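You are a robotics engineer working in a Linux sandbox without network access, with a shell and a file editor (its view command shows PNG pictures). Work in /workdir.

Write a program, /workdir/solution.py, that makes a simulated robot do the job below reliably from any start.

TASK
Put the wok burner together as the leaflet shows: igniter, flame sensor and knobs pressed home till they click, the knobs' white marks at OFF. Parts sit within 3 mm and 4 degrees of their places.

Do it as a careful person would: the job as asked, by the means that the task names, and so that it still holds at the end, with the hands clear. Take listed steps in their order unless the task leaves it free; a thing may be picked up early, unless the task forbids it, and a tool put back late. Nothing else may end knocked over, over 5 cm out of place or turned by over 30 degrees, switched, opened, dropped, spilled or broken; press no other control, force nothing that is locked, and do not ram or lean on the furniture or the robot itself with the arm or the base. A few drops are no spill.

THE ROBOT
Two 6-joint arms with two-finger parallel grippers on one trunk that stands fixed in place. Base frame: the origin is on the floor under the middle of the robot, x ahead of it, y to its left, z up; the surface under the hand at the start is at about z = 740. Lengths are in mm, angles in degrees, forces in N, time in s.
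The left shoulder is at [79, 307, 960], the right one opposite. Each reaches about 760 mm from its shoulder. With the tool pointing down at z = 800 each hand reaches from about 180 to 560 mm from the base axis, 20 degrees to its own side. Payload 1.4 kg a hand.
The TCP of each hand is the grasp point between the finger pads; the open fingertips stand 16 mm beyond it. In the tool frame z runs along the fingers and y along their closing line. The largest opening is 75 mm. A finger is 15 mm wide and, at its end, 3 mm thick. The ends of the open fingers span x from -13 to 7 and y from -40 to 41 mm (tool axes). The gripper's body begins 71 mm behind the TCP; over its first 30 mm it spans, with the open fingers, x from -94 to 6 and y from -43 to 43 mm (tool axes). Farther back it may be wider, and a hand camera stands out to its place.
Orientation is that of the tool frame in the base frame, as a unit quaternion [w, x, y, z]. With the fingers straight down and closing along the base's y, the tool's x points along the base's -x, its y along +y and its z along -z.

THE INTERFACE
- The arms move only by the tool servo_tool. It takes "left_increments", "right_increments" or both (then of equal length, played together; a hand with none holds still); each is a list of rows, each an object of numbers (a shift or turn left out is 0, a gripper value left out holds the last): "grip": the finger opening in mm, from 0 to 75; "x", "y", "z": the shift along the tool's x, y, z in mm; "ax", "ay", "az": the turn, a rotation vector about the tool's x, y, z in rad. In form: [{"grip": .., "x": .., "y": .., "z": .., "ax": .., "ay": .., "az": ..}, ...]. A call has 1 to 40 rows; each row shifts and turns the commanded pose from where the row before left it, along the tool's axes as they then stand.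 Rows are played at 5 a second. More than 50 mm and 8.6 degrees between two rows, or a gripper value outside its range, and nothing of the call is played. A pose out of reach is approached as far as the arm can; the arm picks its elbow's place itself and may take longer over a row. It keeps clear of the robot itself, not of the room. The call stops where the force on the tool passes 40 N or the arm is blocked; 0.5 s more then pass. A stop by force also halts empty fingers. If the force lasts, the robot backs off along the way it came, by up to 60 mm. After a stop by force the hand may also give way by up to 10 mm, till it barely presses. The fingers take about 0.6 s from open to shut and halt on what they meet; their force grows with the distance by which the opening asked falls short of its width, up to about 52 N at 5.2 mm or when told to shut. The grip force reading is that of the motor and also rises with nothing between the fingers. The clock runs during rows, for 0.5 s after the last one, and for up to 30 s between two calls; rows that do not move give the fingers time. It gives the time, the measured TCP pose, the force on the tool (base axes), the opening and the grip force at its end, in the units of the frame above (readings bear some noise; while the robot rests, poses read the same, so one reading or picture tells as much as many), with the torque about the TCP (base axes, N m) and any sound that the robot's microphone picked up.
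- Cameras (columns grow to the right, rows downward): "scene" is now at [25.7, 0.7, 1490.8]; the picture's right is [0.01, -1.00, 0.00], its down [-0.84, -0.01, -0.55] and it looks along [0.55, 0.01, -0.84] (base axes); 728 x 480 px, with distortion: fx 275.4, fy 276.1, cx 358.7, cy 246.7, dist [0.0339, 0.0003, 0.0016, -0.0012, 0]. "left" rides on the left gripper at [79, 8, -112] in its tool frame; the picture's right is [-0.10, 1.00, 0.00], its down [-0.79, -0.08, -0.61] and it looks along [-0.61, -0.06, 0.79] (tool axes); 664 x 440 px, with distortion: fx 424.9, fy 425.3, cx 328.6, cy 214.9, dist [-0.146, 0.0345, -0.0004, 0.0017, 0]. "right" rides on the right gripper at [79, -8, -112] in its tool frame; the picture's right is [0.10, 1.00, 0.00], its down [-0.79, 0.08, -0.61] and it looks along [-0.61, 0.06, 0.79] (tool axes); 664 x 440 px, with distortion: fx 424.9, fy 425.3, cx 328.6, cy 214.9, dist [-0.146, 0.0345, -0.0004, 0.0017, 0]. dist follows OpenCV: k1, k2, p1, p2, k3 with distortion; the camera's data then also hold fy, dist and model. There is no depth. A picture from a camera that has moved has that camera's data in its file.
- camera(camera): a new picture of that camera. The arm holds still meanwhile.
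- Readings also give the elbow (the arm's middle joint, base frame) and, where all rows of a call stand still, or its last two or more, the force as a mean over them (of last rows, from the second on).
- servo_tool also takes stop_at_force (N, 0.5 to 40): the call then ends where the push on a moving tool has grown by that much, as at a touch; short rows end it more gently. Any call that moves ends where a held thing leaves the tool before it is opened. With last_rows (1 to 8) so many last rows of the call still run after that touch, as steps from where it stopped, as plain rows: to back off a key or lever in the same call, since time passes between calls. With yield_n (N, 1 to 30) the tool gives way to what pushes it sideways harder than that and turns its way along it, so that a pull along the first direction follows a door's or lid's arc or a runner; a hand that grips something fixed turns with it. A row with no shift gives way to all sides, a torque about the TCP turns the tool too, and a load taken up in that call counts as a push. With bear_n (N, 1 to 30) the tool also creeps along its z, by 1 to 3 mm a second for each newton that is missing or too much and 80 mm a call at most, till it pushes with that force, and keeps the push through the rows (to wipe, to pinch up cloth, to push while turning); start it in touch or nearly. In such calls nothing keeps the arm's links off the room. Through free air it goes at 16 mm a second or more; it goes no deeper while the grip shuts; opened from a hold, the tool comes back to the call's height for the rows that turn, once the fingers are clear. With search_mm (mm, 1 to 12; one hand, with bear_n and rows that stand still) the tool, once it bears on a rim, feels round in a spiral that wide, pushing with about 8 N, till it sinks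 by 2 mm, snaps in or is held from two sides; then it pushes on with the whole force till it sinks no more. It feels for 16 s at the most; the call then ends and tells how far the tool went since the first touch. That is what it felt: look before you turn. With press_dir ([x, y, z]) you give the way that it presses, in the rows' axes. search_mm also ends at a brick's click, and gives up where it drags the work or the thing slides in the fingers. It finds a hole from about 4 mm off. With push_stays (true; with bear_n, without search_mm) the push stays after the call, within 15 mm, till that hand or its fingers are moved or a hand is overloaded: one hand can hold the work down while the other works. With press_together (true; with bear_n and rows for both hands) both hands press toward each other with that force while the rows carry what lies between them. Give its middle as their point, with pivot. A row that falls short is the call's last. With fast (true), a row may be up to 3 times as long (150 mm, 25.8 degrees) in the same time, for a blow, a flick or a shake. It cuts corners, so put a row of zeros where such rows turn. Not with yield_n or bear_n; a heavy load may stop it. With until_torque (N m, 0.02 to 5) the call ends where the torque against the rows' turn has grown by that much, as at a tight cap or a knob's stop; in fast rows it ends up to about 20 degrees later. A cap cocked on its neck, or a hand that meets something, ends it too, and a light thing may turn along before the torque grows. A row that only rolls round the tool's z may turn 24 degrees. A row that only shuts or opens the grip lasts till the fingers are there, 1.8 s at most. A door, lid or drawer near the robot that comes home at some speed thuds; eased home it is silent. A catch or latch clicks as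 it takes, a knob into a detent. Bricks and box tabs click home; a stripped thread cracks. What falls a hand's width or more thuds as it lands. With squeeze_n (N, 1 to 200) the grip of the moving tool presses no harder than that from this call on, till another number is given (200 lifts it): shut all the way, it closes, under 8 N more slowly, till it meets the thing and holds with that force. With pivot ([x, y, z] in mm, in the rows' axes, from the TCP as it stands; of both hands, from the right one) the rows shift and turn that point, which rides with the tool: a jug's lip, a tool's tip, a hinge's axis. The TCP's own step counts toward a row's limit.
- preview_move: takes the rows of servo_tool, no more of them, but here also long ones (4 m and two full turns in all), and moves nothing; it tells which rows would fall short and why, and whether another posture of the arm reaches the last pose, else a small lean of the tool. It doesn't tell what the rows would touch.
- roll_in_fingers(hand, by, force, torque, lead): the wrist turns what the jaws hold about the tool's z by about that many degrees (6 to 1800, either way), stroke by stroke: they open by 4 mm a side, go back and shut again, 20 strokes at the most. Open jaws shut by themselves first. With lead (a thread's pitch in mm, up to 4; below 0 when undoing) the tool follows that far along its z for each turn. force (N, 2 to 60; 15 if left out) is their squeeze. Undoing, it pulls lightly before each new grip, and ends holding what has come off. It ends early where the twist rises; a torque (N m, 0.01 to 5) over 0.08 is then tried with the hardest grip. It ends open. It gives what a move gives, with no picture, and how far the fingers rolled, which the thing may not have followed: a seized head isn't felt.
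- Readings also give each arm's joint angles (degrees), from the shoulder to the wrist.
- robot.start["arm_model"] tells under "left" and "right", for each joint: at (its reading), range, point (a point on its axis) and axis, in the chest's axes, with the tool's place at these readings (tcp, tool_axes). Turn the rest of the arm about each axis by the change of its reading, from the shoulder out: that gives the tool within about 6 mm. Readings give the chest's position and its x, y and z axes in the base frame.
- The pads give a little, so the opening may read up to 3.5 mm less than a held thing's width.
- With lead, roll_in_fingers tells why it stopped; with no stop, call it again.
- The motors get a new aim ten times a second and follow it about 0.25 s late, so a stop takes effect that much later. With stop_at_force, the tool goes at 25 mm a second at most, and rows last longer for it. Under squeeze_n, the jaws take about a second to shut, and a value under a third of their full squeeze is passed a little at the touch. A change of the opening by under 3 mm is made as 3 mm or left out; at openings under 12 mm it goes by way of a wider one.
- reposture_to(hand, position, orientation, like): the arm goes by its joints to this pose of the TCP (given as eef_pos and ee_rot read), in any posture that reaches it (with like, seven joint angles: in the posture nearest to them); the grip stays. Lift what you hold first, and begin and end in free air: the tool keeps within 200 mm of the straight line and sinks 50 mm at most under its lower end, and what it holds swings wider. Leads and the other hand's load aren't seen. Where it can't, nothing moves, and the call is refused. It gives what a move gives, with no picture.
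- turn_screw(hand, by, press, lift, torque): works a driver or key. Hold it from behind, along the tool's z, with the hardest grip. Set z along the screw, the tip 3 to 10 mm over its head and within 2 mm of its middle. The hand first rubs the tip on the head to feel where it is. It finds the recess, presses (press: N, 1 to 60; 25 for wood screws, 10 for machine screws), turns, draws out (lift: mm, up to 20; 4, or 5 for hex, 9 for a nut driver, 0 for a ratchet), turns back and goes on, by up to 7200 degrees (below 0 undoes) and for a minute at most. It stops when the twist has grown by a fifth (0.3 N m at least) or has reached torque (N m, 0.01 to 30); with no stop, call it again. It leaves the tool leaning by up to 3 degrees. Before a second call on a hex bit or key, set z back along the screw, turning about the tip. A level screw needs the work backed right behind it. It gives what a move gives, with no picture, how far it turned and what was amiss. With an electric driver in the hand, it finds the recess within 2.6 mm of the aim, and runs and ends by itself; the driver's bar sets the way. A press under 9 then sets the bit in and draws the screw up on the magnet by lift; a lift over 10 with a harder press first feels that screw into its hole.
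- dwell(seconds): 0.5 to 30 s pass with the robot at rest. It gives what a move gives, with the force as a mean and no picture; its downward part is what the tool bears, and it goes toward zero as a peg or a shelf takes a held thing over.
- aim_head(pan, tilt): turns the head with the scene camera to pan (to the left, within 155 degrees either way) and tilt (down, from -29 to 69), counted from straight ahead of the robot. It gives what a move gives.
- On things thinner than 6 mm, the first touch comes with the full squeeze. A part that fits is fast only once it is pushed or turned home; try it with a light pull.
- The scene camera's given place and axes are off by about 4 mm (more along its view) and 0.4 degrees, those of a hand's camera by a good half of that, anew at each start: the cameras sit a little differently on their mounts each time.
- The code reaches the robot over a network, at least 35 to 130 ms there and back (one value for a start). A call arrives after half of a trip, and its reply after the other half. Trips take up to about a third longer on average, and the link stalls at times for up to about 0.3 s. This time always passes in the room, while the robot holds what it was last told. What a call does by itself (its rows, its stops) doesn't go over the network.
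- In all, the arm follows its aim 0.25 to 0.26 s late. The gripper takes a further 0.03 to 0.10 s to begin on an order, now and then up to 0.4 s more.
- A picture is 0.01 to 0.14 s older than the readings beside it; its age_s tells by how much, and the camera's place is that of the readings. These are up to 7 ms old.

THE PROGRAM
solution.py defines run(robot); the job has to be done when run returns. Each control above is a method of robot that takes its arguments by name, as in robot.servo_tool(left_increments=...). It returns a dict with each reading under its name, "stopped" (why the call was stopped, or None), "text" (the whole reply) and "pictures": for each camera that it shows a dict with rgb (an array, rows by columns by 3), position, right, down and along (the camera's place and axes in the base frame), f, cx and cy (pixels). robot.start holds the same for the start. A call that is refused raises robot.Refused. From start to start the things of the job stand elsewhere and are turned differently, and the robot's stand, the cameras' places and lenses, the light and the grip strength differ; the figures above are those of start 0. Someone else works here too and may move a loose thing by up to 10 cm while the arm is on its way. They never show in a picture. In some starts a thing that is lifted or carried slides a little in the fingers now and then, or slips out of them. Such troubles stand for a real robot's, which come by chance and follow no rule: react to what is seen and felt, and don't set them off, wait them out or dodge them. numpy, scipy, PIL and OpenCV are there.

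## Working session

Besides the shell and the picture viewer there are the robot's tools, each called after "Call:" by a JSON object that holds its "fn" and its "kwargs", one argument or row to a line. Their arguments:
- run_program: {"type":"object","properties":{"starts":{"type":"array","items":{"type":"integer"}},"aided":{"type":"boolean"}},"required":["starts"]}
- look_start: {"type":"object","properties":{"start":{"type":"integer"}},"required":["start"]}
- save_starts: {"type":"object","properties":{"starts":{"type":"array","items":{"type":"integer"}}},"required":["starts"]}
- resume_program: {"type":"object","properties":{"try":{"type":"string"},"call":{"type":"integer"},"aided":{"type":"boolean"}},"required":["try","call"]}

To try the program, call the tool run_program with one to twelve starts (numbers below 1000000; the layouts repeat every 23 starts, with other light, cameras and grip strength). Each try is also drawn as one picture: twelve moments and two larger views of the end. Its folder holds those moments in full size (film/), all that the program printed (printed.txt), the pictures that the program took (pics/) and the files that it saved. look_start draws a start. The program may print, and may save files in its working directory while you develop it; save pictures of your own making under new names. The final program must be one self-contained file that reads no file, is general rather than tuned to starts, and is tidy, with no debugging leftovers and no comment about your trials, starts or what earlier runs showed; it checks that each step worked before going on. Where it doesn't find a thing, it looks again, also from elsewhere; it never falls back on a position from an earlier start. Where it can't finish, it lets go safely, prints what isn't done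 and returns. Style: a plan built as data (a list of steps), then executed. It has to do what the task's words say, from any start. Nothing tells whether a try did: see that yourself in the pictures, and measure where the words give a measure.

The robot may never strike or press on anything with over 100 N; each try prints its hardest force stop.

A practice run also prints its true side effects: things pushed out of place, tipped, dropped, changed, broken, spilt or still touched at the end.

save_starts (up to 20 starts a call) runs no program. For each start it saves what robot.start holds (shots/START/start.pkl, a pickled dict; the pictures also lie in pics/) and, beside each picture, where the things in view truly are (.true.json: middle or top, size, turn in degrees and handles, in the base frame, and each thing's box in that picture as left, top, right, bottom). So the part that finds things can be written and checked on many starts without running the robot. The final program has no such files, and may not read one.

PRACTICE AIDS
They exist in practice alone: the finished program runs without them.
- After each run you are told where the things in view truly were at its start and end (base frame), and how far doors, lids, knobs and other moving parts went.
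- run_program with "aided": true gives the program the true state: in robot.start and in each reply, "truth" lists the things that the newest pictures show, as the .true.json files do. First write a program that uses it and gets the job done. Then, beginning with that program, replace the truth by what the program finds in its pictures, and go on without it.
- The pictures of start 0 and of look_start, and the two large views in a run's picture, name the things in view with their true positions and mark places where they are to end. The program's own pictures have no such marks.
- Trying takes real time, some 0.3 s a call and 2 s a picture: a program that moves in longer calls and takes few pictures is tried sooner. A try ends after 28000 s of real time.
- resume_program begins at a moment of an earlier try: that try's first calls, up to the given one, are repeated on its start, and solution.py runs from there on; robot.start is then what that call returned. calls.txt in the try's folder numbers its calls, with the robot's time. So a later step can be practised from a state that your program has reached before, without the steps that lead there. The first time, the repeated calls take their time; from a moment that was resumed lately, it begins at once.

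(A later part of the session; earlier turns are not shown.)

```bash
cd /workdir && cat src/k_job.py src/j_hands.py
```

```text
# ---------------------------------------------------------------- the job

# A step is tried so many times; one that tidies up is done even when an earlier one has failed.
Step = namedtuple("Step", "name action arguments tries tidies", defaults=((), 3, False))


class Job:
    def __init__(self, robot):
        self.scene = Scene(robot)
        self.mover, self.hands = self.scene.mover, Hands(self.scene)
        self.free_seats, self.fitted, self.base_home = list(SEATS), [], None

    def survey(self):
        self.scene.survey()
        self.base_home = self.scene.base.frame()

    def move_base(self, goal):
        scene = self.scene
        scene.find_base()
        for _ in range(3):
            off = gap(scene.base.frame(), goal)
            if math.hypot(*off[:2]) < 15 and abs(off[5]) < 0.1:
                return
            self.clear_hands()
            self.hands.slide_base(goal)
        raise Failed("the base does not come along")

    def draw_base_near(self):
        """The burner is out of reach where it stands, so the base is drawn in between the trays."""
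        x, y = np.mean([tray.frame()[:2, 3] for tray in self.scene.trays], axis=0)
        self.move_base(pose((x - 60, y, TABLE), yaw=90 * round(yaw_of(self.base_home) / 90)))

    def put_base_back(self):
        if self.base_home is not None:
            self.move_base(self.base_home)

    def site_of(self, seat):
        on = next((part for part, _ in self.fitted if part.kind is seat.on), self.scene.base)
        return Site(on, seat.local, seat.kind.entry)

    def is_seated(self, part, site):
        off = self.hands.misplacement(part, site)
        is_down = off[2, 3] < 2.5 and math.hypot(*off[:2, 3]) < 4 and tilt_of(off) < 3.5
        is_home = part.has_clicked if part.kind.clicks else is_down and part in self.scene.things
        return is_home and (part.kind is not KNOB or abs(yaw_of(off)) < 3.5)

    def choose(self, seat, parts):
        """The part that is easiest to bring to the seat, and its first hop if it has one."""
        kind, site = seat.kind, self.site_of(seat)
        stops = [self.site_of(other) for other in self.free_seats if other.kind is kind is SUPPORT and other is not seat]
        stops += [Site(self.scene.base, pose(spot, yaw=turn), 0) for spot in BARE_SPOTS for turn in range(0, 360, 30)
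                  if not kind.is_round]
        stops += [site] * kind.clicks
        options = [(part, Planner(self.scene, part).first_hop(stops, site, by_relay)) for part in self.scene.find(parts)
                   for by_relay in {False, tilt_of(part.frame()) > 10}]
        return min(options, key=lambda option: option[1].cost if option[1] else math.inf)

    def fit(self, kind):
        """Brings a part of this kind to the farthest of its free seats; one that has been taken up goes first."""
        self.draw_base_near()
        seat = max((seat for seat in self.free_seats if seat.kind is kind),
                   key=lambda seat: self.scene.site_frame(self.site_of(seat))[:2, 3] @ [2, 1])
        parts = [part for part in self.scene.parts if part.kind is kind and all(part is not done for done, _ in self.fitted)]
        for _ in range(5):
            part, hop = self.choose(seat, [part for part in parts if part.was_taken] or parts)
            if not hop:
                self.hands.draw_nearer(part)
                continue
            self.hands.carry(part, hop)
            site = self.site_of(seat)
            if self.is_seated(part, site):
                part.put(self.scene.base, inv(self.scene.base.frame()) @ self.scene.site_frame(site),
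                         sigmas((0.7, 0.7, 0.2), (0.2, 0.2, 2 * (not part.is_round))))
                self.fitted.append((part, seat))
                self.free_seats = [other for other in self.free_seats if other is not seat]
                return
        raise Failed("it does not come to sit in its place")

    def clear_hands(self):
        for arm in self.mover.arms:
            self.mover.park(arm)


def build_plan(job):
    return [Step("find the base and the parts", job.survey),
            Step("draw the base near", job.draw_base_near),
            *(Step(f"fit the {seat.kind.name}", job.fit, (seat.kind,), tries=6) for seat in SEATS),
            Step("put the base back", job.put_base_back, tidies=True),
            Step("clear the hands", job.clear_hands, tidies=True)]


def execute(job, step):
    for _ in range(step.tries):
        try:
            step.action(*step.arguments)
            return True
        except Failed as trouble:
            print(f"Trying to {step.name}: {trouble}.")
            with contextlib.suppress(Failed):
                job.clear_hands()
    return False


def run(robot):
    job, not_done = Job(robot), []
    for step in build_plan(job):
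        if (not_done and not step.tidies) or not execute(job, step):
            not_done.append(step.name)
    print("Not done: " + ", ".join(not_done) if not_done else "The burner is put together.")
# ---------------------------------------------------------------- handling

SLIDING_FORCES, RUBBING_FORCE, DRAGGING_FORCE, PRESS_FORCES = (9.0, 24.0), 3.5, 4.0, (8, 14, 20, 26, 32)
DIP = math.radians(4)


class Hands:
    """Takes, puts and presses things."""

    def __init__(self, scene):
        self.scene, self.mover = scene, scene.mover

    def reach_round(self, arm, thing, hold, grip):
        """Brings the open fingers to where they hold the thing, looking on the way."""
        self.mover.grip(arm, grip.width + GRIP_PLAY)
        self.mover.travel(arm, backed(thing.frame() @ hold, BACK_OFF))
        for way, tolerance, least in ((20, 2.0, SEEN), (0, 0.8, GLIMPSED)):
            self.scene.look(arm, shaded=None if way else thing)
            if (thing.score or 0) < least and not isinstance(thing.parent, Arm):
                self.scene.forget(thing)
                raise Failed("it is not where it was")
            tool = backed(thing.frame() @ hold, way)
            self.mover.steer(arm, tool if arm.nearest(tool) is None else arm.nearest(tool), tolerance)

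    def pinch(self, arm, grip):
        self.mover.grip(arm, 0)
        if not grip.width - 4.5 < arm.opening < grip.width + 2:
            raise Failed("the fingers did not close on it squarely")

    def take(self, part, hop):
        """Grips the part; gives the hop that would put it back."""
        arm, scene = hop.arm, self.scene
        self.mover.make_way_for(arm)
        self.reach_round(arm, part, hop.hold, hop.grip)
        part.was_taken = True
        self.pinch(arm, hop.grip)
        if part.shape is part.kind.stored:
            holder = Thing(scene.belief, Shape(part.shape.solids[-1:]))
            holder.put(part, np.eye(4), np.zeros(6))
            holder.attach(scene.belief)
            scene.things.append(holder)
            part.shape = part.kind.shape
        part.loosen(sigmas((0.7, 0.7, 0.2), (0.7, 0.7, 2 * (not part.is_round))))
        scene.look(arm, gripping=True)
        carrier = min([scene.base, *scene.trays], key=lambda thing: np.linalg.norm(gap(thing.frame(), part.frame())[:3]))
        origin = Site(carrier, self.misplacement(part, Site(carrier, np.eye(4), 0)), part.kind.entry)
        part.attach(arm)
        arm.load = part
        return hop._replace(site=origin, spin=np.eye(4), is_last=False)

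    def hand_over(self, part, hop):
        """The hand that has picked the part up holds it out, the other takes it, and the empty one withdraws."""
        leaving, taker = hop, hop.arm
        self.bring(part, hop.relay, 0)
        try:
            self.mover.travel(taker, backed(part.frame() @ hop.hold, KEEP_OFF))
            self.reach_round(taker, part, hop.hold, hop.grip)
            self.pinch(taker, hop.grip)
            part.attach(taker)
            part.loosen(sigmas(1.5, 2), part.shape.middle)
            leaving, hop.relay.arm.load, taker.load = hop.relay, None, part
        finally:
            self.release(leaving.arm, leaving.grip, KEEP_OFF)
            self.mover.park(leaving.arm)

    def misplacement(self, part, site):
        """The part's pose from the site."""
        return inv(self.scene.site_frame(site)) @ part.frame()

    def check_load(self, arm, may_slide=False):
        if arm.opening < 3:
            raise Failed("it has slipped out of the fingers")
        self.scene.look(arm, may_slide=may_slide)

    def tool_over(self, part, hop, height):
        return shifted(self.scene.site_frame(hop.site) @ hop.spin, height * UP) @ inv(part.local())

    def bring(self, part, hop, height):
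        """Lifts the held part, carries it to that height over the site, and sees how it lies in the fingers."""
        self.mover.glide(hop.arm, shifted(hop.arm.aim, (part.kind.entry + 10) * UP), 5)
        self.mover.travel(hop.arm, self.tool_over(part, hop, height))
        self.check_load(hop.arm, may_slide=True)

    def hover(self, part, hop):
        """Brings the held part to just above where it enters the site."""
        self.bring(part, hop, hop.site.entry + 45)
        if self.scene.base.score is not None and self.scene.base.score < GLIMPSED:
            self.scene.forget(self.scene.base)
            self.scene.find_base()
            self.bring(part, hop, hop.site.entry + 45)
        self.mover.steer(hop.arm, self.tool_over(part, hop, hop.site.entry + 9), 1.5)
        self.check_load(hop.arm)
        self.mover.steer(hop.arm, self.tool_over(part, hop, hop.site.entry + 3), 0.7)

    def corners(self, part, hop):
        """The corners of a square foot, each with the hop that dips it into the slot first; the easiest first."""
        planner = Planner(self.scene, part)

        def effort(dipped):
            tool = self.tool_over(part, dipped, hop.site.entry)
            return awkwardness(hop.arm, hop.arm.reading_for(tool)) - min(planner.room(HAND, tool), 20) / 5

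        corners = [np.array([x, y, 0]) for x in (-1, 1) for y in (-1, 1)]
        dips = [hop._replace(spin=pose(1.5 * UP - corner * (4, 2.5, 0), rot(DIP * np.cross(UP, corner)))) for corner in corners]
        return sorted(zip(corners, dips), key=lambda pair: effort(pair[1]))

    def is_down(self, part, site):
        """Whether the part is deep enough in the site to be let go or pressed."""
        off = self.misplacement(part, site)[:3, 3]
        return off[2] < np.clip(site.entry - 2, 2.5, 5.5) and math.hypot(*off[:2]) < 4

    def sink(self, part, hop, corner):
        """Lowers the held part into the site. On the rim it is rubbed towards the dipped corner, or else the middle."""
        arm, axes = hop.arm, self.scene.site_frame(hop.site)[:3, :3]
        rim = shifted(arm.aim, (hop.site.entry - 2 - self.misplacement(part, hop.site)[2, 3]) * UP)
        bottom = nudged(arm.aim, gap(arm.frame(), self.tool_over(part, hop, -2)))
        if corner is None:
            self.mover.glide(arm, bottom, 3)
            self.check_load(arm)
            if self.is_down(part, hop.site):
                return
            ways = [unit(self.misplacement(part, hop.site)[:3, 3] * (-1, -1, 0))]
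        else:
            ways = [corner * (0, 1, 0), corner * (1, 0.3, 0)]
        for way in [0 * UP] + ways:
            self.mover.glide(arm, arm.leaning(rim, RUBBING_FORCE * axes @ way - UP), 4)
        self.mover.glide(arm, bottom if corner is None else arm.leaning(bottom, axes @ corner), 4)
        if not self.is_down(part, hop.site):
            self.mover.play({arm: [arm.leaning(bottom, 1.5 * heading(turn) - 3 * UP) for turn in range(0, 400, 40)] + [bottom]})
        self.check_load(arm)

    def press(self, part, hop):
        """Presses harder and harder till the part clicks."""
        arm = hop.arm
        tool = arm.reading_for(self.tool_over(part, hop, -1))
        for force in PRESS_FORCES:
            if not part.has_clicked:
                self.mover.glide(arm, arm.leaning(tool, -force * UP), 8)
        self.mover.relax(arm)

    def put(self, part, hop):
        """Carries the held part to the site and sets it in."""
        if not self.is_down(part, hop.site):
            entries = self.corners(part, hop)[:2] if part.kind is SUPPORT and hop.site.entry else [(None, hop)] * 2
            for corner, approach in 2 * entries:
                self.hover(part, approach)
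                self.sink(part, hop, corner)
                if self.is_down(part, hop.site):
                    break
            else:
                raise Failed("it does not go in")
        if part.kind.clicks and hop.is_last:
            self.press(part, hop)

    def lower(self, arm):
        """Lowers a part that hangs in the air till it or the hand rests on something."""
        part = arm.load
        points = np.vstack([apply(part.frame(), part.shape.points), apply(arm.frame(), HAND.points)])
        height = Relief([thing for thing in self.scene.things if thing is not part]).drop(points)
        if height > 5:
            self.mover.glide(arm, shifted(arm.aim, -height * UP), 10)

    def release(self, arm, grip, way=BACK_OFF):
        """Lets go of what the hand holds, backs away from it, and sees whether it has stayed."""
        part = arm.load
        if part and arm.opening >= 3:
            with contextlib.suppress(Failed):
                self.lower(arm)
        with contextlib.suppress(Failed):
            self.mover.relax(arm)
        arm.load = None
        if part:
            part.attach(self.scene.base)
            part.loosen(sigmas(1.0, (1.5, 1.5, 1.5 * (not part.is_round))))
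            if arm.opening < 3:
                self.scene.forget(part)
                return
        self.mover.grip(arm, grip.width + GRIP_PLAY)
        self.mover.glide(arm, backed(arm.reading, 20), 6)
        self.mover.glide(arm, backed(arm.aim, way - 20), 15)
        self.scene.look(arm)
        if part and part.score is not None and part.score < GLIMPSED and not part.has_clicked:
            self.scene.forget(part)

    def draw_nearer(self, part):
        """Drags a loose part that no hand can take, with the shut fingertips on top of it."""
        try:
            if part.shape is part.kind.stored:
                raise Failed("no hand can take it")
            arm, first, last, way = Planner(self.scene, part).drag()
            self.mover.make_way_for(arm)
            self.mover.grip(arm, 0)
            self.mover.travel(arm, shifted(part.frame() @ first, 30 * UP))
            self.scene.look(arm)
            self.mover.steer(arm, shifted(part.frame() @ first, 10 * UP), 2.5)
            part.was_taken = True
            for hold, push in ((first, -UP), (last, 0.5 * unit(way) - UP)):
                self.mover.glide(arm, arm.leaning(arm.reading_for(part.frame() @ hold), DRAGGING_FORCE * push), 4)
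            part.put(self.scene.belief, shifted(part.frame(), way), np.zeros(6))
            self.mover.relax(arm)
            self.mover.glide(arm, shifted(arm.aim, 30 * UP), 8)
        finally:
            self.scene.forget(part)

    def drag_base(self, goal):
        """Slides the base in both hands, which lift a little and match their force to its friction."""
        base, arms = self.scene.base, self.mover.arms
        start = base.frame()
        holds, way = [inv(start) @ arm.frame() for arm in arms], gap(start, goal)[:3]
        length, forces = np.linalg.norm(way), [SLIDING_FORCES[0] * unit(way) for _ in arms]

        def felt():
            hands, held = np.array([arm.frame()[:3, 3] for arm in arms]), np.array([hold[:3, 3] for hold in holds])
            turn = rot(UP * angle_about(UP, held[1] - held[0], hands[1] - hands[0]))
            return pose((*(hands.mean(0) - turn @ held.mean(0))[:2], TABLE), turn)

        try:
            for _ in range(8 + int(length / 15)):
                done = gap(start, felt())[:3] @ unit(way)
                if done > length + 2:
                    break
                tools = [between(start, goal)(min(done + 22, length + 7) / length) @ hold for hold in holds]
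                aims = [arm.leaning(arm.reading_for(tool), force + 0.3 * np.linalg.norm(force) * UP)
                        for arm, tool, force in zip(arms, tools, forces)]
                self.mover.play({arm: [between(arm.aim, aim)(k / 8) for k in range(1, 9)] for arm, aim in zip(arms, aims)})
                forces = [force + 0.12 * gap(arm.frame(), tool)[:3] * [1, 1, 0] for arm, tool, force in zip(arms, tools, forces)]
                forces = [unit(force) * min(np.linalg.norm(force), SLIDING_FORCES[1]) for force in forces]
        finally:
            self.mover.play({arm: [between(arm.aim, arm.reading)(k / 10) for k in range(1, 11)] for arm in arms})
            base.put(self.scene.belief, felt(), sigmas((5, 5, 0.3), (0.2, 0.2, 2)))
        for arm in arms:
            self.scene.look(arm, gripping=True)

    def slide_base(self, goal):
        """Takes the base by its two near slots, one in each hand, and slides it to the goal."""
        base, used = self.scene.base, []
        slots = sorted(sorted(SLOTS, key=lambda slot: (goal @ slot)[0, 3])[:2], key=lambda slot: -(goal @ slot)[1, 3])
        try:
            for arm, slot in zip(self.mover.arms, slots):
                used.append(arm)
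                self.reach_round(arm, base, slot @ grip_pose(SLOT_GRIP, 180, 45), SLOT_GRIP)
                self.pinch(arm, SLOT_GRIP)
            for _ in range(2):
                if np.linalg.norm(gap(base.frame(), goal)[:3]) > 10:
                    self.drag_base(goal)
        finally:
            for arm in used:
                self.mover.grip(arm, SLOT_GRIP.width + GRIP_PLAY)
            for arm in used:
                self.release(arm, SLOT_GRIP)

    def carry(self, part, hop):
        """Makes one hop. A part that can't go there is put back."""
        first, back = hop.relay or hop, None
        try:
            back = self.take(part, first)
            if hop.relay:
                self.hand_over(part, hop)
            self.put(part, hop)
        except Failed:
            arm = hop.arm if hop.arm.load else first.arm
            arm.mishaps.append(arm.frame())
            if back and back.arm.load and arm.opening >= 3 and not part.has_clicked:
                self.put(part, back)
            raise
        finally:
            holder = hop if hop.arm.load else first
            self.release(holder.arm, holder.grip)
        if hop.relay and part.kind is KNOB:
            self.scene.forget(part)
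```

Call:
{"fn": "run_program", "kwargs": {
  "starts": [0],
  "aided": true
}}

```text
start 0: the program ran to its end; ended at 3362 s after 677 calls; force stops 0; side effects: none; picture: runs/023_start0/film.png
truly, at the start (base frame, mm): wok burner base middle [607.0, -52.0, 783.0], turned -99.0 degrees; burner body middle [580.0, 212.0, 762.0], turned -89.0 degrees; outer crown middle [420.0, 209.0, 752.0], turned -89.0 degrees; outer cap ring middle [497.0, 333.0, 750.0], turned -89.0 degrees; inner crown middle [607.0, 347.0, 758.0], turned -89.0 degrees; inner cap middle [382.0, 343.0, 751.0], turned -89.0 degrees; pan support middle [449.0, -300.0, 777.0], turned -91.0 degrees; pan support middle [448.0, -419.0, 777.0], turned -91.0 degrees; pan support middle [524.0, -300.0, 777.0], turned -91.0 degrees; pan support middle [523.0, -420.0, 777.0], turned -91.0 degrees; igniter pin middle [379.0, -296.0, 765.0], turned -91.0 degrees; flame sensor middle [378.0, -396.0, 765.0], turned -91.0 degrees; gas knob middle [787.0, -281.0, 755.0], turned 121.0 degrees; burner parts tray middle [483.0, -357.0, 750.0], turned -91.0 degrees; burner parts tray middle [494.0, 265.0, 745.0], turned -89.0 degrees
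truly, at the end (base frame, mm): wok burner base middle [428.0, -45.0, 783.0], turned -92.0 degrees; burner body middle [580.0, 212.0, 762.0], turned -89.0 degrees; outer crown middle [420.0, 209.0, 752.0], turned -89.0 degrees; outer cap ring middle [497.0, 333.0, 750.0], turned -89.0 degrees; inner crown middle [607.0, 347.0, 758.0], turned -89.0 degrees; inner cap middle [382.0, 343.0, 751.0], turned -89.0 degrees; pan support middle [449.0, -300.0, 777.0], turned -91.0 degrees; pan support middle [448.0, -420.0, 777.0], turned -91.0 degrees; pan support middle [524.0, -300.0, 777.0], turned -91.0 degrees; pan support middle [523.0, -420.0, 777.0], turned -91.0 degrees; igniter pin middle [379.0, -296.0, 765.0], turned -91.0 degrees; flame sensor middle [378.0, -396.0, 765.0], turned -91.0 degrees; gas knob middle [783.0, -281.0, 755.0], turned 139.0 degrees; gas knob middle [320.0, 13.0, 829.0], turned -95.0 degrees; burner parts tray middle [483.0, -357.0, 750.0], turned -91.0 degrees; burner parts tray middle [494.0, 265.0, 745.0], turned -89.0 degrees
283 Trying to knob: it does not come to sit in its place.
430 Trying to knob: a move was cut short.
675 Trying to knob: it does not come to sit in its place.
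```

```bash
cd /workdir && cat src/i_planner.py src/h_scene.py
```

```text
# ---------------------------------------------------------------- choosing arms and grips

# A site for a part: the thing that it lies on, its pose from there in the base's axes, and how deep the part sinks in.
Site = namedtuple("Site", "on local entry")
# A hop carries a part to a site: `hold` is the tool's pose on the part, `spin` the part's turn on the site. A `relay`
# is the hop of the other hand that picks the part up and holds it out.
Hop = namedtuple("Hop", "cost arm grip hold site spin is_last relay", defaults=(None, np.eye(4), False, None))
HOP_COST, GRIP_PLAY, BACK_OFF, KEEP_OFF = 5.0, 16, 60, 150
MEETING_PLACES = [(350, 0, 0), (430, 0, 0)]


def backed(tool, way):
    return tool @ pose((0, 0, -way))


def strain(arm, tool):
    """Straight wrists and bent elbows work best."""
    joints = arm.chain.inverse(tool)
    if joints is None:
        return math.inf
    swivel, _, elbow, pitch, yaw, roll = np.degrees(joints)
    excess = [(60 - elbow) / 12, (swivel - 50) / 8, (abs(yaw - 90) - 55) / 10, abs(roll) / 70]
    return np.square(np.maximum(excess, 0)).sum()


def awkwardness(arm, tool):
    """So does a steep hand."""
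    lean, bank = np.degrees([math.atan2(-tool[2, 0], -tool[2, 2]), math.asin(np.clip(tool[2, 1], -1, 1))])
    return strain(arm, tool) + ((lean - 10) / 25) ** 2 + (bank / 20) ** 2


def hands_clash(offer, grip, hold):
    """Whether two hands get in each other's way while one comes to the part and the other leaves it."""
    def states(width, tool):
        return [(finger_bulk(width), tool)] + [(finger_bulk(width + GRIP_PLAY), backed(tool, way)) for way in (0, 20, BACK_OFF)]

    giver, taker = states(offer.grip.width, offer.hold), states(grip.width, hold)
    return any(clearance(*one, *other) < 1.5 or clearance(HAND, one[1], HAND, other[1]) < 15
               or clearance(HAND, one[1], *other) < 8 or clearance(*one, HAND, other[1]) < 8
               for one, other in [(giver[0], state) for state in taker] + [(state, taker[0]) for state in giver[1:]])


class Planner:
    """Finds the easiest way for a part to its seat, by way of stops where it is taken anew."""

    def __init__(self, scene, part):
        self.scene, self.part = scene, part
        self.obstacles = [(thing.shape, thing.frame()) for thing in scene.things if thing is not part]
        self.spins = [pose(yaw=turn) for turn in (ANY_TURN if part.is_round else [0])]

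    def room(self, shape, frame, more=()):
        above_table = apply(frame, shape.points)[:, 2].min() - TABLE
        return min([above_table] + [clearance(shape, frame, *obstacle) for obstacle in [*self.obstacles, *more]])

    def crowding(self, arm, grip, tool, part_frame):
        """The cost of working near other things or where the hand had trouble; infinite if it can't come and go."""
        ways = [arm.nearest(backed(tool, way)) for way in (0, 20, BACK_OFF)]
        ends = [arm.chain.inverse(arm.reading_for(shifted(tool, rise * UP))) for rise in (0, self.part.kind.entry + 6)]
        if any(way is None for way in ways + ends):
            return math.inf
        part, fingers = [(self.part.shape, part_frame)], finger_bulk(grip.width + GRIP_PLAY)
        room = min(self.room(HAND, way, part) for way in ways)
        if room < 1 or min(self.room(fingers, way, part) for way in ways) < 0.3:
            return math.inf
        mishaps = sum(6 * math.exp(-np.square(gap(tool, other) / sigmas(60, 15)).sum()) for other in arm.mishaps)
        return (max(20 - room, 0) / 9) ** 2 + mishaps

    def hazard(self, stop):
        """The cost of standing the part down there: it should be held steady, and well away from the table's edge."""
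        frame = self.scene.site_frame(stop)
        if not stop.entry and self.room(self.part.kind.shape, shifted(frame, 3 * UP)) < 2:
            return math.inf
        return (not stop.entry) + max(120 - (frame[0, 3] - self.scene.table_edge()), 0) / 30

    def offers(self):
        """A few different ways to pick up a fallen part as it lies."""
        frame, shape, offers = self.part.frame(), self.part.shape, []
        holds = [(pinch, depth, spin @ hold) for pinch in self.part.kind.pinches for depth in (3, 8)
                 for hold in pinch_poses(pinch, depth) for spin in self.spins if (frame @ spin @ hold)[2, 2] < -0.5]
        options = [Hop(awkwardness(arm, frame @ hold) + 3 / depth, arm, pinch, hold)
                   for arm in self.scene.mover.arms for pinch, depth, hold in holds]
        for hop in sorted((hop for hop in options if hop.cost < math.inf), key=lambda hop: hop.cost):
            is_new = all(hop.arm is not other.arm or hop.grip is not other.grip
                         or np.linalg.norm(gap(hop.hold, other.hold)[3:]) > 0.5 for other in offers)
            if is_new and len(offers) < 12 and clearance(finger_bulk(hop.grip.width + 8), hop.hold, shape, np.eye(4)) > 0:
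                cost = hop.cost + self.crowding(hop.arm, hop.grip, frame @ hop.hold, frame)
                offers += [hop._replace(cost=cost)] * bool(cost < math.inf)
        return offers

    def meetings(self, offer, arm, hold):
        """The offer with each of the sites in the air at which both hands can hold the part, each from its own side."""
        across = unit(offer.hold[:3, 2] - hold[:3, 2]) * np.sign(arm.chain.points[0, 1])
        ahead = unit(np.cross(across, offer.hold[:3, 0]))
        axes = np.array([ahead, across, np.cross(ahead, across)])
        points = np.vstack([self.part.shape.points, apply(hold, HAND.points), apply(offer.hold, HAND.points)])
        for place, sweep in itertools.product(MEETING_PLACES, range(0, 360, 30)):
            frame = pose(place, rot([0, math.radians(sweep), 0]) @ axes)
            frame[2, 3] = TRAVEL_HEIGHT - apply(frame, points)[:, 2].min()
            cost = strain(offer.arm, frame @ offer.hold)
            if cost < math.inf:
                cost += (strain(arm, frame @ hold) + strain(arm, backed(frame @ hold, KEEP_OFF))) / 2
                site = Site(self.scene.base, inv(self.scene.base.frame()) @ frame, 0)
                yield offer._replace(cost=offer.cost + cost + (frame[2, 3] - TRAVEL_HEIGHT) / 50, site=site)

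    def relay(self, offers, arm, grip, hold):
        """The easiest way for the other hand to bring the part to this hold; None if there is none."""
        facing = [offer for offer in offers if offer.arm is not arm and offer.hold[:3, 2] @ hold[:3, 2] < 0.3]
        meetings = [hop for offer in facing if not hands_clash(offer, grip, hold)
                    for hop in self.meetings(offer, arm, hold) if hop.cost < math.inf]
        return min(meetings, key=lambda hop: hop.cost, default=None)

    def drag(self):
        """How shut fingertips can drag the part, best towards the arm: the arm, its first and last hold, and the way."""
        frame, shape, options = self.part.frame(), self.part.shape, []
        spot = apply(frame, shape.solids[0].edges()[:, :3].mean(0))
        spot[2] -= Relief([self.part]).drop(spot[None])
        for arm, lean, roll in itertools.product(self.scene.mover.arms, range(0, 70, 2), range(-105, 120, 15)):
            start, end = (touch_pose(spot, arm.outward(spot), share * lean, roll) for share in (1, 0.75))
            effort = sum(strain(arm, arm.reading_for(shifted(start, rise * UP))) for rise in (0, 15)) + (lean / 30) ** 2
            options += [(effort + abs(turn) / 5 - length / 10, arm, start, end, -length * heading(arm.outward(spot) + turn))
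                        for turn in range(-160, 180, 40) for length in (40, 75) if effort < math.inf]
        for _, arm, start, end, way in sorted(options, key=lambda option: option[0]):
            tool_at = between(start, shifted(end, way))
            if (spot + way)[0] > self.scene.table_edge() + 70 and strain(arm, tool_at(1)) < math.inf and all(
                    self.room(HAND, tool_at(share)) > 6
                    and self.room(shape, shifted(frame, share * way + 3 * UP)) > -4 * (1 - share) for share in (0, 0.3, 0.6, 1)):
                return arm, inv(frame) @ start, inv(frame) @ tool_at(1), way
        raise Failed("no hand can get at it")

    def first_hop(self, stops, seat, by_relay=False):
        """The first hop of the best route, with the cost of the whole route; None if there is no route."""
        stops = [stop for stop in stops if self.hazard(stop) < math.inf]
        kind, spins, sites = self.part.kind, self.spins, [None, *stops, seat]
        frames = [self.part.frame()] + [self.scene.site_frame(site) for site in sites[1:]]
        holds = [(arm, grip, lean, grip_pose(grip, turn, lean)) for arm in self.scene.mover.arms
                 for grip in kind.grips for turn in grip.turns for lean in range(-15, 60, 5)]
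        costs = np.array([[[awkwardness(arm, frame @ spin @ hold) for spin in spins]
                           for arm, _, _, hold in holds] for frame in frames])
        costs[1:-1] += np.array([self.hazard(site) for site in stops]).reshape(-1, 1, 1)
        if kind.clicks:
            costs[-1] += np.array([(lean / 14) ** 2 for _, _, lean, _ in holds])[:, None]
        checked, relays = set(), {}
        if by_relay:
            offers, costs[0] = self.offers(), math.inf
            for (k, (arm, grip, lean, hold)), spin in itertools.product(enumerate(holds), range(0, len(spins), 2)):
                if lean % 15 == 0 and (relay := self.relay(offers, arm, grip, spins[spin] @ hold)):
                    relays[k, spin], costs[0, k, spin] = relay, relay.cost + HOP_COST
                    checked.add((0, k, spin))
        while True:
            best = costs.min(2)
            hops = best[:, None] + best[None] + HOP_COST
            if by_relay and kind is KNOB:  # its mark has to be seen first
                hops[0, [site is seat for site in sites]] = math.inf
            totals, previous = shortest_path(hops.min(2), indices=0, return_predecessors=True)
            if math.isinf(totals[-1]):
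                return None
            node, choices = len(sites) - 1, []
            while node:
                k = hops[previous[node], node].argmin()
                choices += [(end, k, costs[end, k].argmin()) for end in (node, previous[node])]
                node = previous[node]
            if checked.issuperset(choices):
                break
            for node, k, spin in set(choices) - checked:
                arm, grip, _, hold = holds[k]
                costs[node, k, spin] += self.crowding(arm, grip, frames[node] @ spins[spin] @ hold, frames[node])
            checked.update(choices)
        (node, k, put), (_, _, taken) = choices[-2:]
        arm, grip, _, hold = holds[k]
        return Hop(totals[-1], arm, grip, spins[taken] @ hold, sites[node], spins[put] @ inv(spins[taken]),
                   node == len(sites) - 1, relays.get((k, taken)))


# ---------------------------------------------------------------- seeing

GLIMPSED, SEEN, SURE, CERTAIN = 0.25, 0.5, 0.75, 0.88
# Where to look, from a tray's middle, and how far the hand is turned.
FIRST_VIEWS = [(-70, 0, 0), (80, 70, -20), (80, -70, 20)]
LATER_VIEWS = [(220, 70, -15), (220, -70, 15), (-110, 0, 0), (0, 170, 0), (0, -170, 0), (300, 0, 0)]
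AROUND = [(0, 0, 0), (0, 80, -25), (0, -80, 25), (100, 0, 0), (-100, 0, 0)]
# The turn and the least lean of the hand for a close look at a fallen part.
CLOSE_VIEWS, CLOSE = [(-40, 0), (0, 25), (40, 0)], 290
SLIDING = sigmas((2, 0.3, 3), (0.7, 6, 0.7))
LYING_FLAT = sigmas((30, 30, 0.3), (0.2, 0.2, 15))


def views_from(place, offsets, distance=370):
    return [(place[:2] + (x, y), distance, turn) for x, y, turn in offsets]


class Scene:
    """The things that have been found, kept up to date from the hands' cameras."""

    def __init__(self, robot):
        self.robot, self.belief = robot, Belief()
        self.mover = Mover(robot, self.belief)
        self.things, self.trays, self.base = [], [], Thing(self.belief, BASE)
        self.parts = [Thing(self.belief, seat.kind.stored or seat.kind.shape, seat.kind) for seat in SEATS]

    def floor(self, places):
        """The height of the table or tray at these places."""
        heights = np.full(len(places), TABLE)
        for tray in self.trays:
            inside = (np.abs(apply(inv(tray.frame()), places)[:, :2]) < TRAY_HALF).all(1)
            heights[inside] = TABLE + TRAY_FLOOR
        return heights

    def table_edge(self):
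        return min([tray.frame()[0, 3] - TRAY_TO_EDGE for tray in self.trays], default=0)

    def site_frame(self, site):
        return pose(site.on.frame()[:3, 3], self.base.frame()[:3, :3]) @ site.local

    def surroundings(self, arm, but=None):
        to_camera = inv(arm.camera.frame())
        return ([(hand_shadow(round(arm.opening)), inv(arm.camera.local()))]
                + [(shape, to_camera @ other.frame()) for other in self.mover.arms if other is not arm
                   for shape in (HAND, hand_shadow(round(other.opening)))]
                + [(thing.shape, to_camera @ thing.frame()) for thing in self.things if thing is not but])

    def forget(self, thing):
        self.things = [other for other in self.things if other is not thing]

    def track(self, picture, arm, thing, others, least=SEEN):
        fit = thing.fit(picture, arm.camera, others)
        thing.score = fit.score if fit.count >= 10 else None
        if fit.count >= 10 and fit.score > least:
            thing.learn(arm.camera, fit)

    def track_load(self, picture, arm, may_slide):
        """A held part counts as fast in the fingers unless the picture is clearly against that."""
        part, others = arm.load, self.surroundings(arm, arm.load)
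        about = inv(part.local())[:3, 3]
        part.loosen(sigmas((0.15, 0.1, 0.15), 0.4), about)
        fit, covariance = part.fit(picture, arm.camera, others), self.belief.covariance.copy()
        if may_slide:
            part.loosen(SLIDING, about)
            slid = part.fit(picture, arm.camera, others)
            if slid.evidence > 1.2 * fit.evidence + 5:
                fit = slid
            else:
                self.belief.covariance = covariance
        part.score = fit.score
        part.learn(arm.camera, fit)

    def look(self, arm, gripping=False, shaded=None, may_slide=False):
        """Takes a picture and updates all that it shows; `shaded` is a thing in the shadow of the fingers."""
        picture = Picture(self.robot.camera(camera=arm.side)["pictures"][arm.side])
        picture.mask(hand_shadow(round(arm.opening)).solids, inv(arm.camera.local()))
        if arm.load:
            self.track_load(picture, arm, may_slide)
        elif not gripping:
            arm.fingers.shape = finger_borders(arm.opening)
            self.track(picture, arm, arm.fingers, [], SURE)
        to_camera, in_view = inv(arm.camera.frame()), []
        for thing in self.things:
            if thing is not arm.load:
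                thing.score = None
                points = apply(to_camera @ thing.frame(), thing.shape.points)
                points = points[picture.contains(points)]
                if len(points) > 10:
                    in_view.append(((1 / points[:, 2]).sum(), thing))
        for _, thing in sorted(in_view, key=lambda pair: -pair[0]):
            if thing.parent is self.belief:
                thing.loosen(sigmas((0.15, 0.15, 0), (0, 0, 3 / thing.shape.reach)))
            self.track(picture, arm, thing, self.surroundings(arm, thing), GLIMPSED if thing is shaded else SEEN)
        return picture

    def look_at(self, place, distance, turn=0, least_lean=0):
        """Looks at a place from about that far with the nearer hand, as steeply as it can; gives the picture and arm."""
        middle = np.mean([tray.frame()[1, 3] for tray in self.trays]) if len(self.trays) == 2 else 0
        arm = self.mover.arms[int(place[1] < middle)]
        self.mover.make_way_for(arm)
        if arm.opening > 2:
            self.mover.grip(arm, 0)
        is_close = distance <= CLOSE
        place = np.array([*place, TABLE][:3])
        sight = arm.camera.local()[:3, :3] @ unit(np.array([0, -0.28 if is_close else -0.1, 1]))
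        for lean in range(least_lean, 60, 5):
            tool = tool_pose((0, 0, 0), arm.outward(place) + turn, lean)
            way = tool[:3, :3] @ sight
            tool[:3, 3] = place - apply(tool, arm.camera.local()[:3, 3]) - distance * way
            tool[:3, 3] += max(TRAVEL_HEIGHT - tool[2, 3], 0) * (way / way[2] if is_close and lean < 35 else UP)
            if arm.chain.inverse(tool) is not None:
                break
        self.mover.travel(arm, tool)
        return self.look(arm), arm

    def guesses(self, picture, arm, shape, centre, radius, turns):
        """Upright poses around the centre at which the picture's colours suit the shape, best first."""
        to_camera, step = inv(arm.camera.frame()), np.clip(shape.reach / 13, 2.5, 8)
        places, rated = grid(centre, radius, step), []
        places[:, 2] = TABLE if shape.reach > 100 else self.floor(places)
        places = places[(places[:, 0] > self.table_edge()) & picture.contains(apply(to_camera, places + shape.middle[2] * UP))]
        for spots in tiles(places, 50 * step):
            twists = np.c_[(spots - spots.mean(0)) @ to_camera[:3, :3].T, 0 * spots]
            for turn in turns:
                ratings = picture.rate(shape, to_camera @ pose(spots.mean(0), yaw=turn), twists, 0.9 * step)
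                rated += [(ratings[k], spots[k], turn) for k in np.argsort(-ratings)[:25] if ratings[k] > 0.35]
        kept = []
        for _, spot, turn in sorted(rated, key=lambda entry: -entry[0]):
            if all(np.linalg.norm(spot - other) > 3 * step or abs(wrap(turn - its)) > 30 for other, its in kept):
                kept.append((spot, turn))
                yield pose(spot, yaw=turn)

    def is_taken(self, shape, frame):
        """Whether the shape would stand inside a known thing."""
        return any(clearance(shape, frame, thing.shape, thing.frame()) < -2.5 or (
            shape is thing.shape and np.linalg.norm(gap(frame, thing.frame())[:3]) < 0.6 * shape.reach)
            for thing in self.things if (thing.shape is TRAY) == (shape is TRAY) and not (shape is BASE and thing.was_taken))

    def weigh(self, picture, arm, thing, guess):
        """Fits a thing from a guess in the camera's frame; gives how convincing that is, and the fit."""
        shape, place = thing.shape, arm.camera.frame() @ guess
        level = pose((*place[:2, 3], TABLE if shape.reach > 100 else self.floor(place[None, :3, 3])[0]), yaw=yaw_of(place))
        thing.put(self.belief, level, LYING_FLAT * [1, 1, 1, 1, 1, not thing.is_round])
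        fit = picture.fit(shape, *thing.expected(arm.camera), self.surroundings(arm), guess, 12 if shape is TRAY else 5)
        if fit.count < 0.55 * shape.contour(fit.frame).is_outline.sum():
            return 0.0, fit
        return (fit.score + picture.rate(shape, fit.frame, np.zeros((1, 6)), 1.5 + shape.reach / 100)[0]) / 2, fit

    def search(self, picture, arm, things, centre, radius):
        """Seeks things in the picture, around the centre; those that are there join the known things, best first."""
        options, to_camera = [], inv(arm.camera.frame())
        for shape, thing in {thing.shape: thing for thing in things}.items():
            turns = [0] if thing.is_round else range(0, 180 if shape is TRAY else 360, 6 if shape.reach > 100 else 12)
            guesses = (guess for guess in self.guesses(picture, arm, shape, centre, radius, turns)
                       if not self.is_taken(shape, guess))
            guesses = list(itertools.islice(guesses, 2 + 4 * sum(other.shape is shape for other in things)))
            if thing.kind is KNOB:
                guesses += [guess @ pose(yaw=180) for guess in guesses]
            options += [(*self.weigh(picture, arm, thing, to_camera @ guess), shape) for guess in guesses]
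        for rating, fit, shape in sorted(options, key=lambda option: -option[0]):
            thing = next((thing for thing in things if thing.shape is shape and thing not in self.things), None)
            if thing and rating > SEEN and not self.is_taken(shape, arm.camera.frame() @ fit.frame):
                thing.score, fit = self.weigh(picture, arm, thing, fit.frame)
                is_astray = thing.kind not in (None, KNOB) and not thing.was_seen and thing.anchor[2, 3] == TABLE
                if thing.score > SURE + 0.1 * is_astray:
                    thing.was_seen = True
                    thing.learn(arm.camera, fit)
                    self.things.append(thing)

    def seek(self, wanted, place, distance, turn=0):
        """Searches a place for those of the things that are not known; a doubtful part gets a closer look."""
        missing = [thing for thing in wanted if thing not in self.things]
        self.search(*self.look_at(place, distance, turn), missing, place, 0.5 * distance)
        for part in [thing for thing in missing if thing in self.things and thing.kind and thing.score < CERTAIN]:
            if distance > CLOSE:
                self.forget(part)
                self.seek(wanted, part.frame()[:2, 3], CLOSE)

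    def find_large(self, thing, near):
        for shift in ((0, 0), (0, 110), (0, -110), (90, 0), (-90, 0)):
            self.seek([thing], np.add(near, shift), 480)
            if thing in self.things:
                return
        raise Failed("the base or a tray is nowhere to be seen")

    def find_base(self):
        if self.base not in self.things:
            self.find_large(self.base, self.base.frame()[:2, 3])

    def survey(self):
        """Finds the trays, the base, and the parts that are in plain view."""
        for arm in self.mover.arms[len(self.trays):]:
            tray = Thing(self.belief, TRAY)
            self.find_large(tray, arm.chain.points[0][:2] + (420, 40))
            self.trays.append(tray)
        self.find_large(self.base, np.mean([tray.frame()[:2, 3] for tray in self.trays], axis=0) + (140, -1))
        for tray in self.trays[::-1]:
            for view in views_from(tray.frame()[:2, 3], FIRST_VIEWS):
                self.seek(self.parts, *view)

    def view_for(self, part, *viewpoint):
        """A view in which the known things that might pass for the part are masked."""
        picture, arm = self.look_at(*viewpoint)
        camera, looks = arm.camera.frame(), (BLACK, part.shape.solids[0].look)
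        for thing in self.things:
            picture.mask([solid for solid in thing.shape.solids if solid.look in looks], inv(camera) @ thing.frame())
        return View(picture, camera, self.surroundings(arm))

    def findings(self, part, views):
        """Looks closely at whatever in these views may be the fallen part."""
        relief, spots, shape = Relief(self.things), [], part.shape
        for place, distance, turn in views:
            view = [self.view_for(part, place, distance, turn)]
            guesses = distinct(resting_poses(view, part.kind, relief, place, distance / 2, 90), shape, shape.reach, 12)
            for guess in distinct([polished(view, shape, guess) for guess in guesses], shape, 2 * shape.reach, 3, 0.6):
                spot = apply(guess, shape.middle)
                if all(np.linalg.norm(spot - other) > 0.6 * shape.reach for other in spots):
                    spots.append(spot)
                    yield make_out([self.view_for(part, spot, CLOSE, *view) for view in CLOSE_VIEWS], part.kind, relief, spot)

    def recover(self, part, views):
        """Seeks a part that has fallen: it may lie any way up, and on top of other things."""
        best = Finding(SEEN)
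        for finding in self.findings(part, views):
            best = max(best, finding, key=lambda found: found.rating)
            if best.rating > SURE:
                break
        if best.frame is not None:
            part.put(self.belief, best.frame, np.zeros(6))
            part.loosen(sigmas(1.5, 2.5), part.shape.middle)
            self.things.append(part)

    def find(self, parts):
        """Gives those of the parts whose place is known; looks where they last were, and all around, for at least one."""
        views = [view for part in parts if part.was_seen for view in views_from(part.frame()[:2, 3], AROUND, 330)]
        for offsets in (LATER_VIEWS[:3], FIRST_VIEWS + LATER_VIEWS[3:]):
            views += [view for tray in self.trays[::-1] for view in views_from(tray.frame()[:2, 3], offsets)]
        views += views_from(self.base.frame()[:2, 3], LATER_VIEWS[:3] + FIRST_VIEWS)
        if parts[0].was_taken and parts[0] not in self.things:
            self.recover(parts[0], sorted(views, key=lambda view: np.linalg.norm(view[0] - parts[0].frame()[:2, 3])))
        for view in views:
            if not any(part in self.things or part.was_taken for part in parts):
                self.seek(self.parts, *view)
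        known = [part for part in parts if part in self.things]
        if not known:
            raise Failed(f"the {parts[0].kind.name} is nowhere to be seen")
        return known
```

```bash
cd /workdir && ls runs/023_start0 && cat sh.sh && grep -n "DRAG\|Trying\|hop\|HOP" runs/023_start0/log.txt | head -50
```

```text
calls.txt
film
film.png
job_0077.pkl
job_0106.pkl
job_0284.pkl
job_0431.pkl
log.txt
pics
printed.txt
rec.pkl
solution.py
# sh.sh RUN START FROM TO [grep -v pattern]
awk -v a=$3 -v b=$4 '{n=$1+0; if(n>=a && n<=b) print}' runs/0$1_start$2/log.txt | grep -v -E "found \[\]|${5:-   look}" | sed -E 's/ +/ /g; s/\[ /[/g' | cut -c1-${W:-175}
74:111  238 DRAG knoob [ 783. -265.  740.] right tilt 64 [-75.  -4.  -0.]
96:143  398 DRAG knoob [ 782. -265.  739.] right tilt 64 [-75.  -4.  -0.]
123:183  602 DRAG knoob [ 783. -265.  739.] right tilt 64 [-75.  -4.  -0.]
154:229  844 DRAG knoob [ 783. -264.  738.] right tilt 64 [-75.  -4.  -0.]
185:275 1085 DRAG knoob [ 783. -264.  740.] right tilt 64 [-75.  -4.  -0.]
192:283 1132 !! Trying to knob: it does not come to sit in its place.
280:430 1992 !! Trying to knob: a move was cut short.
310:477 2259 DRAG knoob [ 785. -264.  740.] right tilt 64 [-75.  -4.  -0.]
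332:509 2431 DRAG knoob [ 783. -265.  741.] right tilt 64 [-75.  -4.  -0.]
360:551 2661 DRAG knoob [ 783. -264.  740.] right tilt 64 [-75.  -4.  -0.]
399:609 2975 DRAG knoob [ 784. -264.  739.] right tilt 64 [-75.  -4.  -0.]
438:667 3304 DRAG knoob [ 780. -265.  740.] right tilt 64 [-75.  -4.  -0.]
445:675 3355 !! Trying to knob: it does not come to sit in its place.
```

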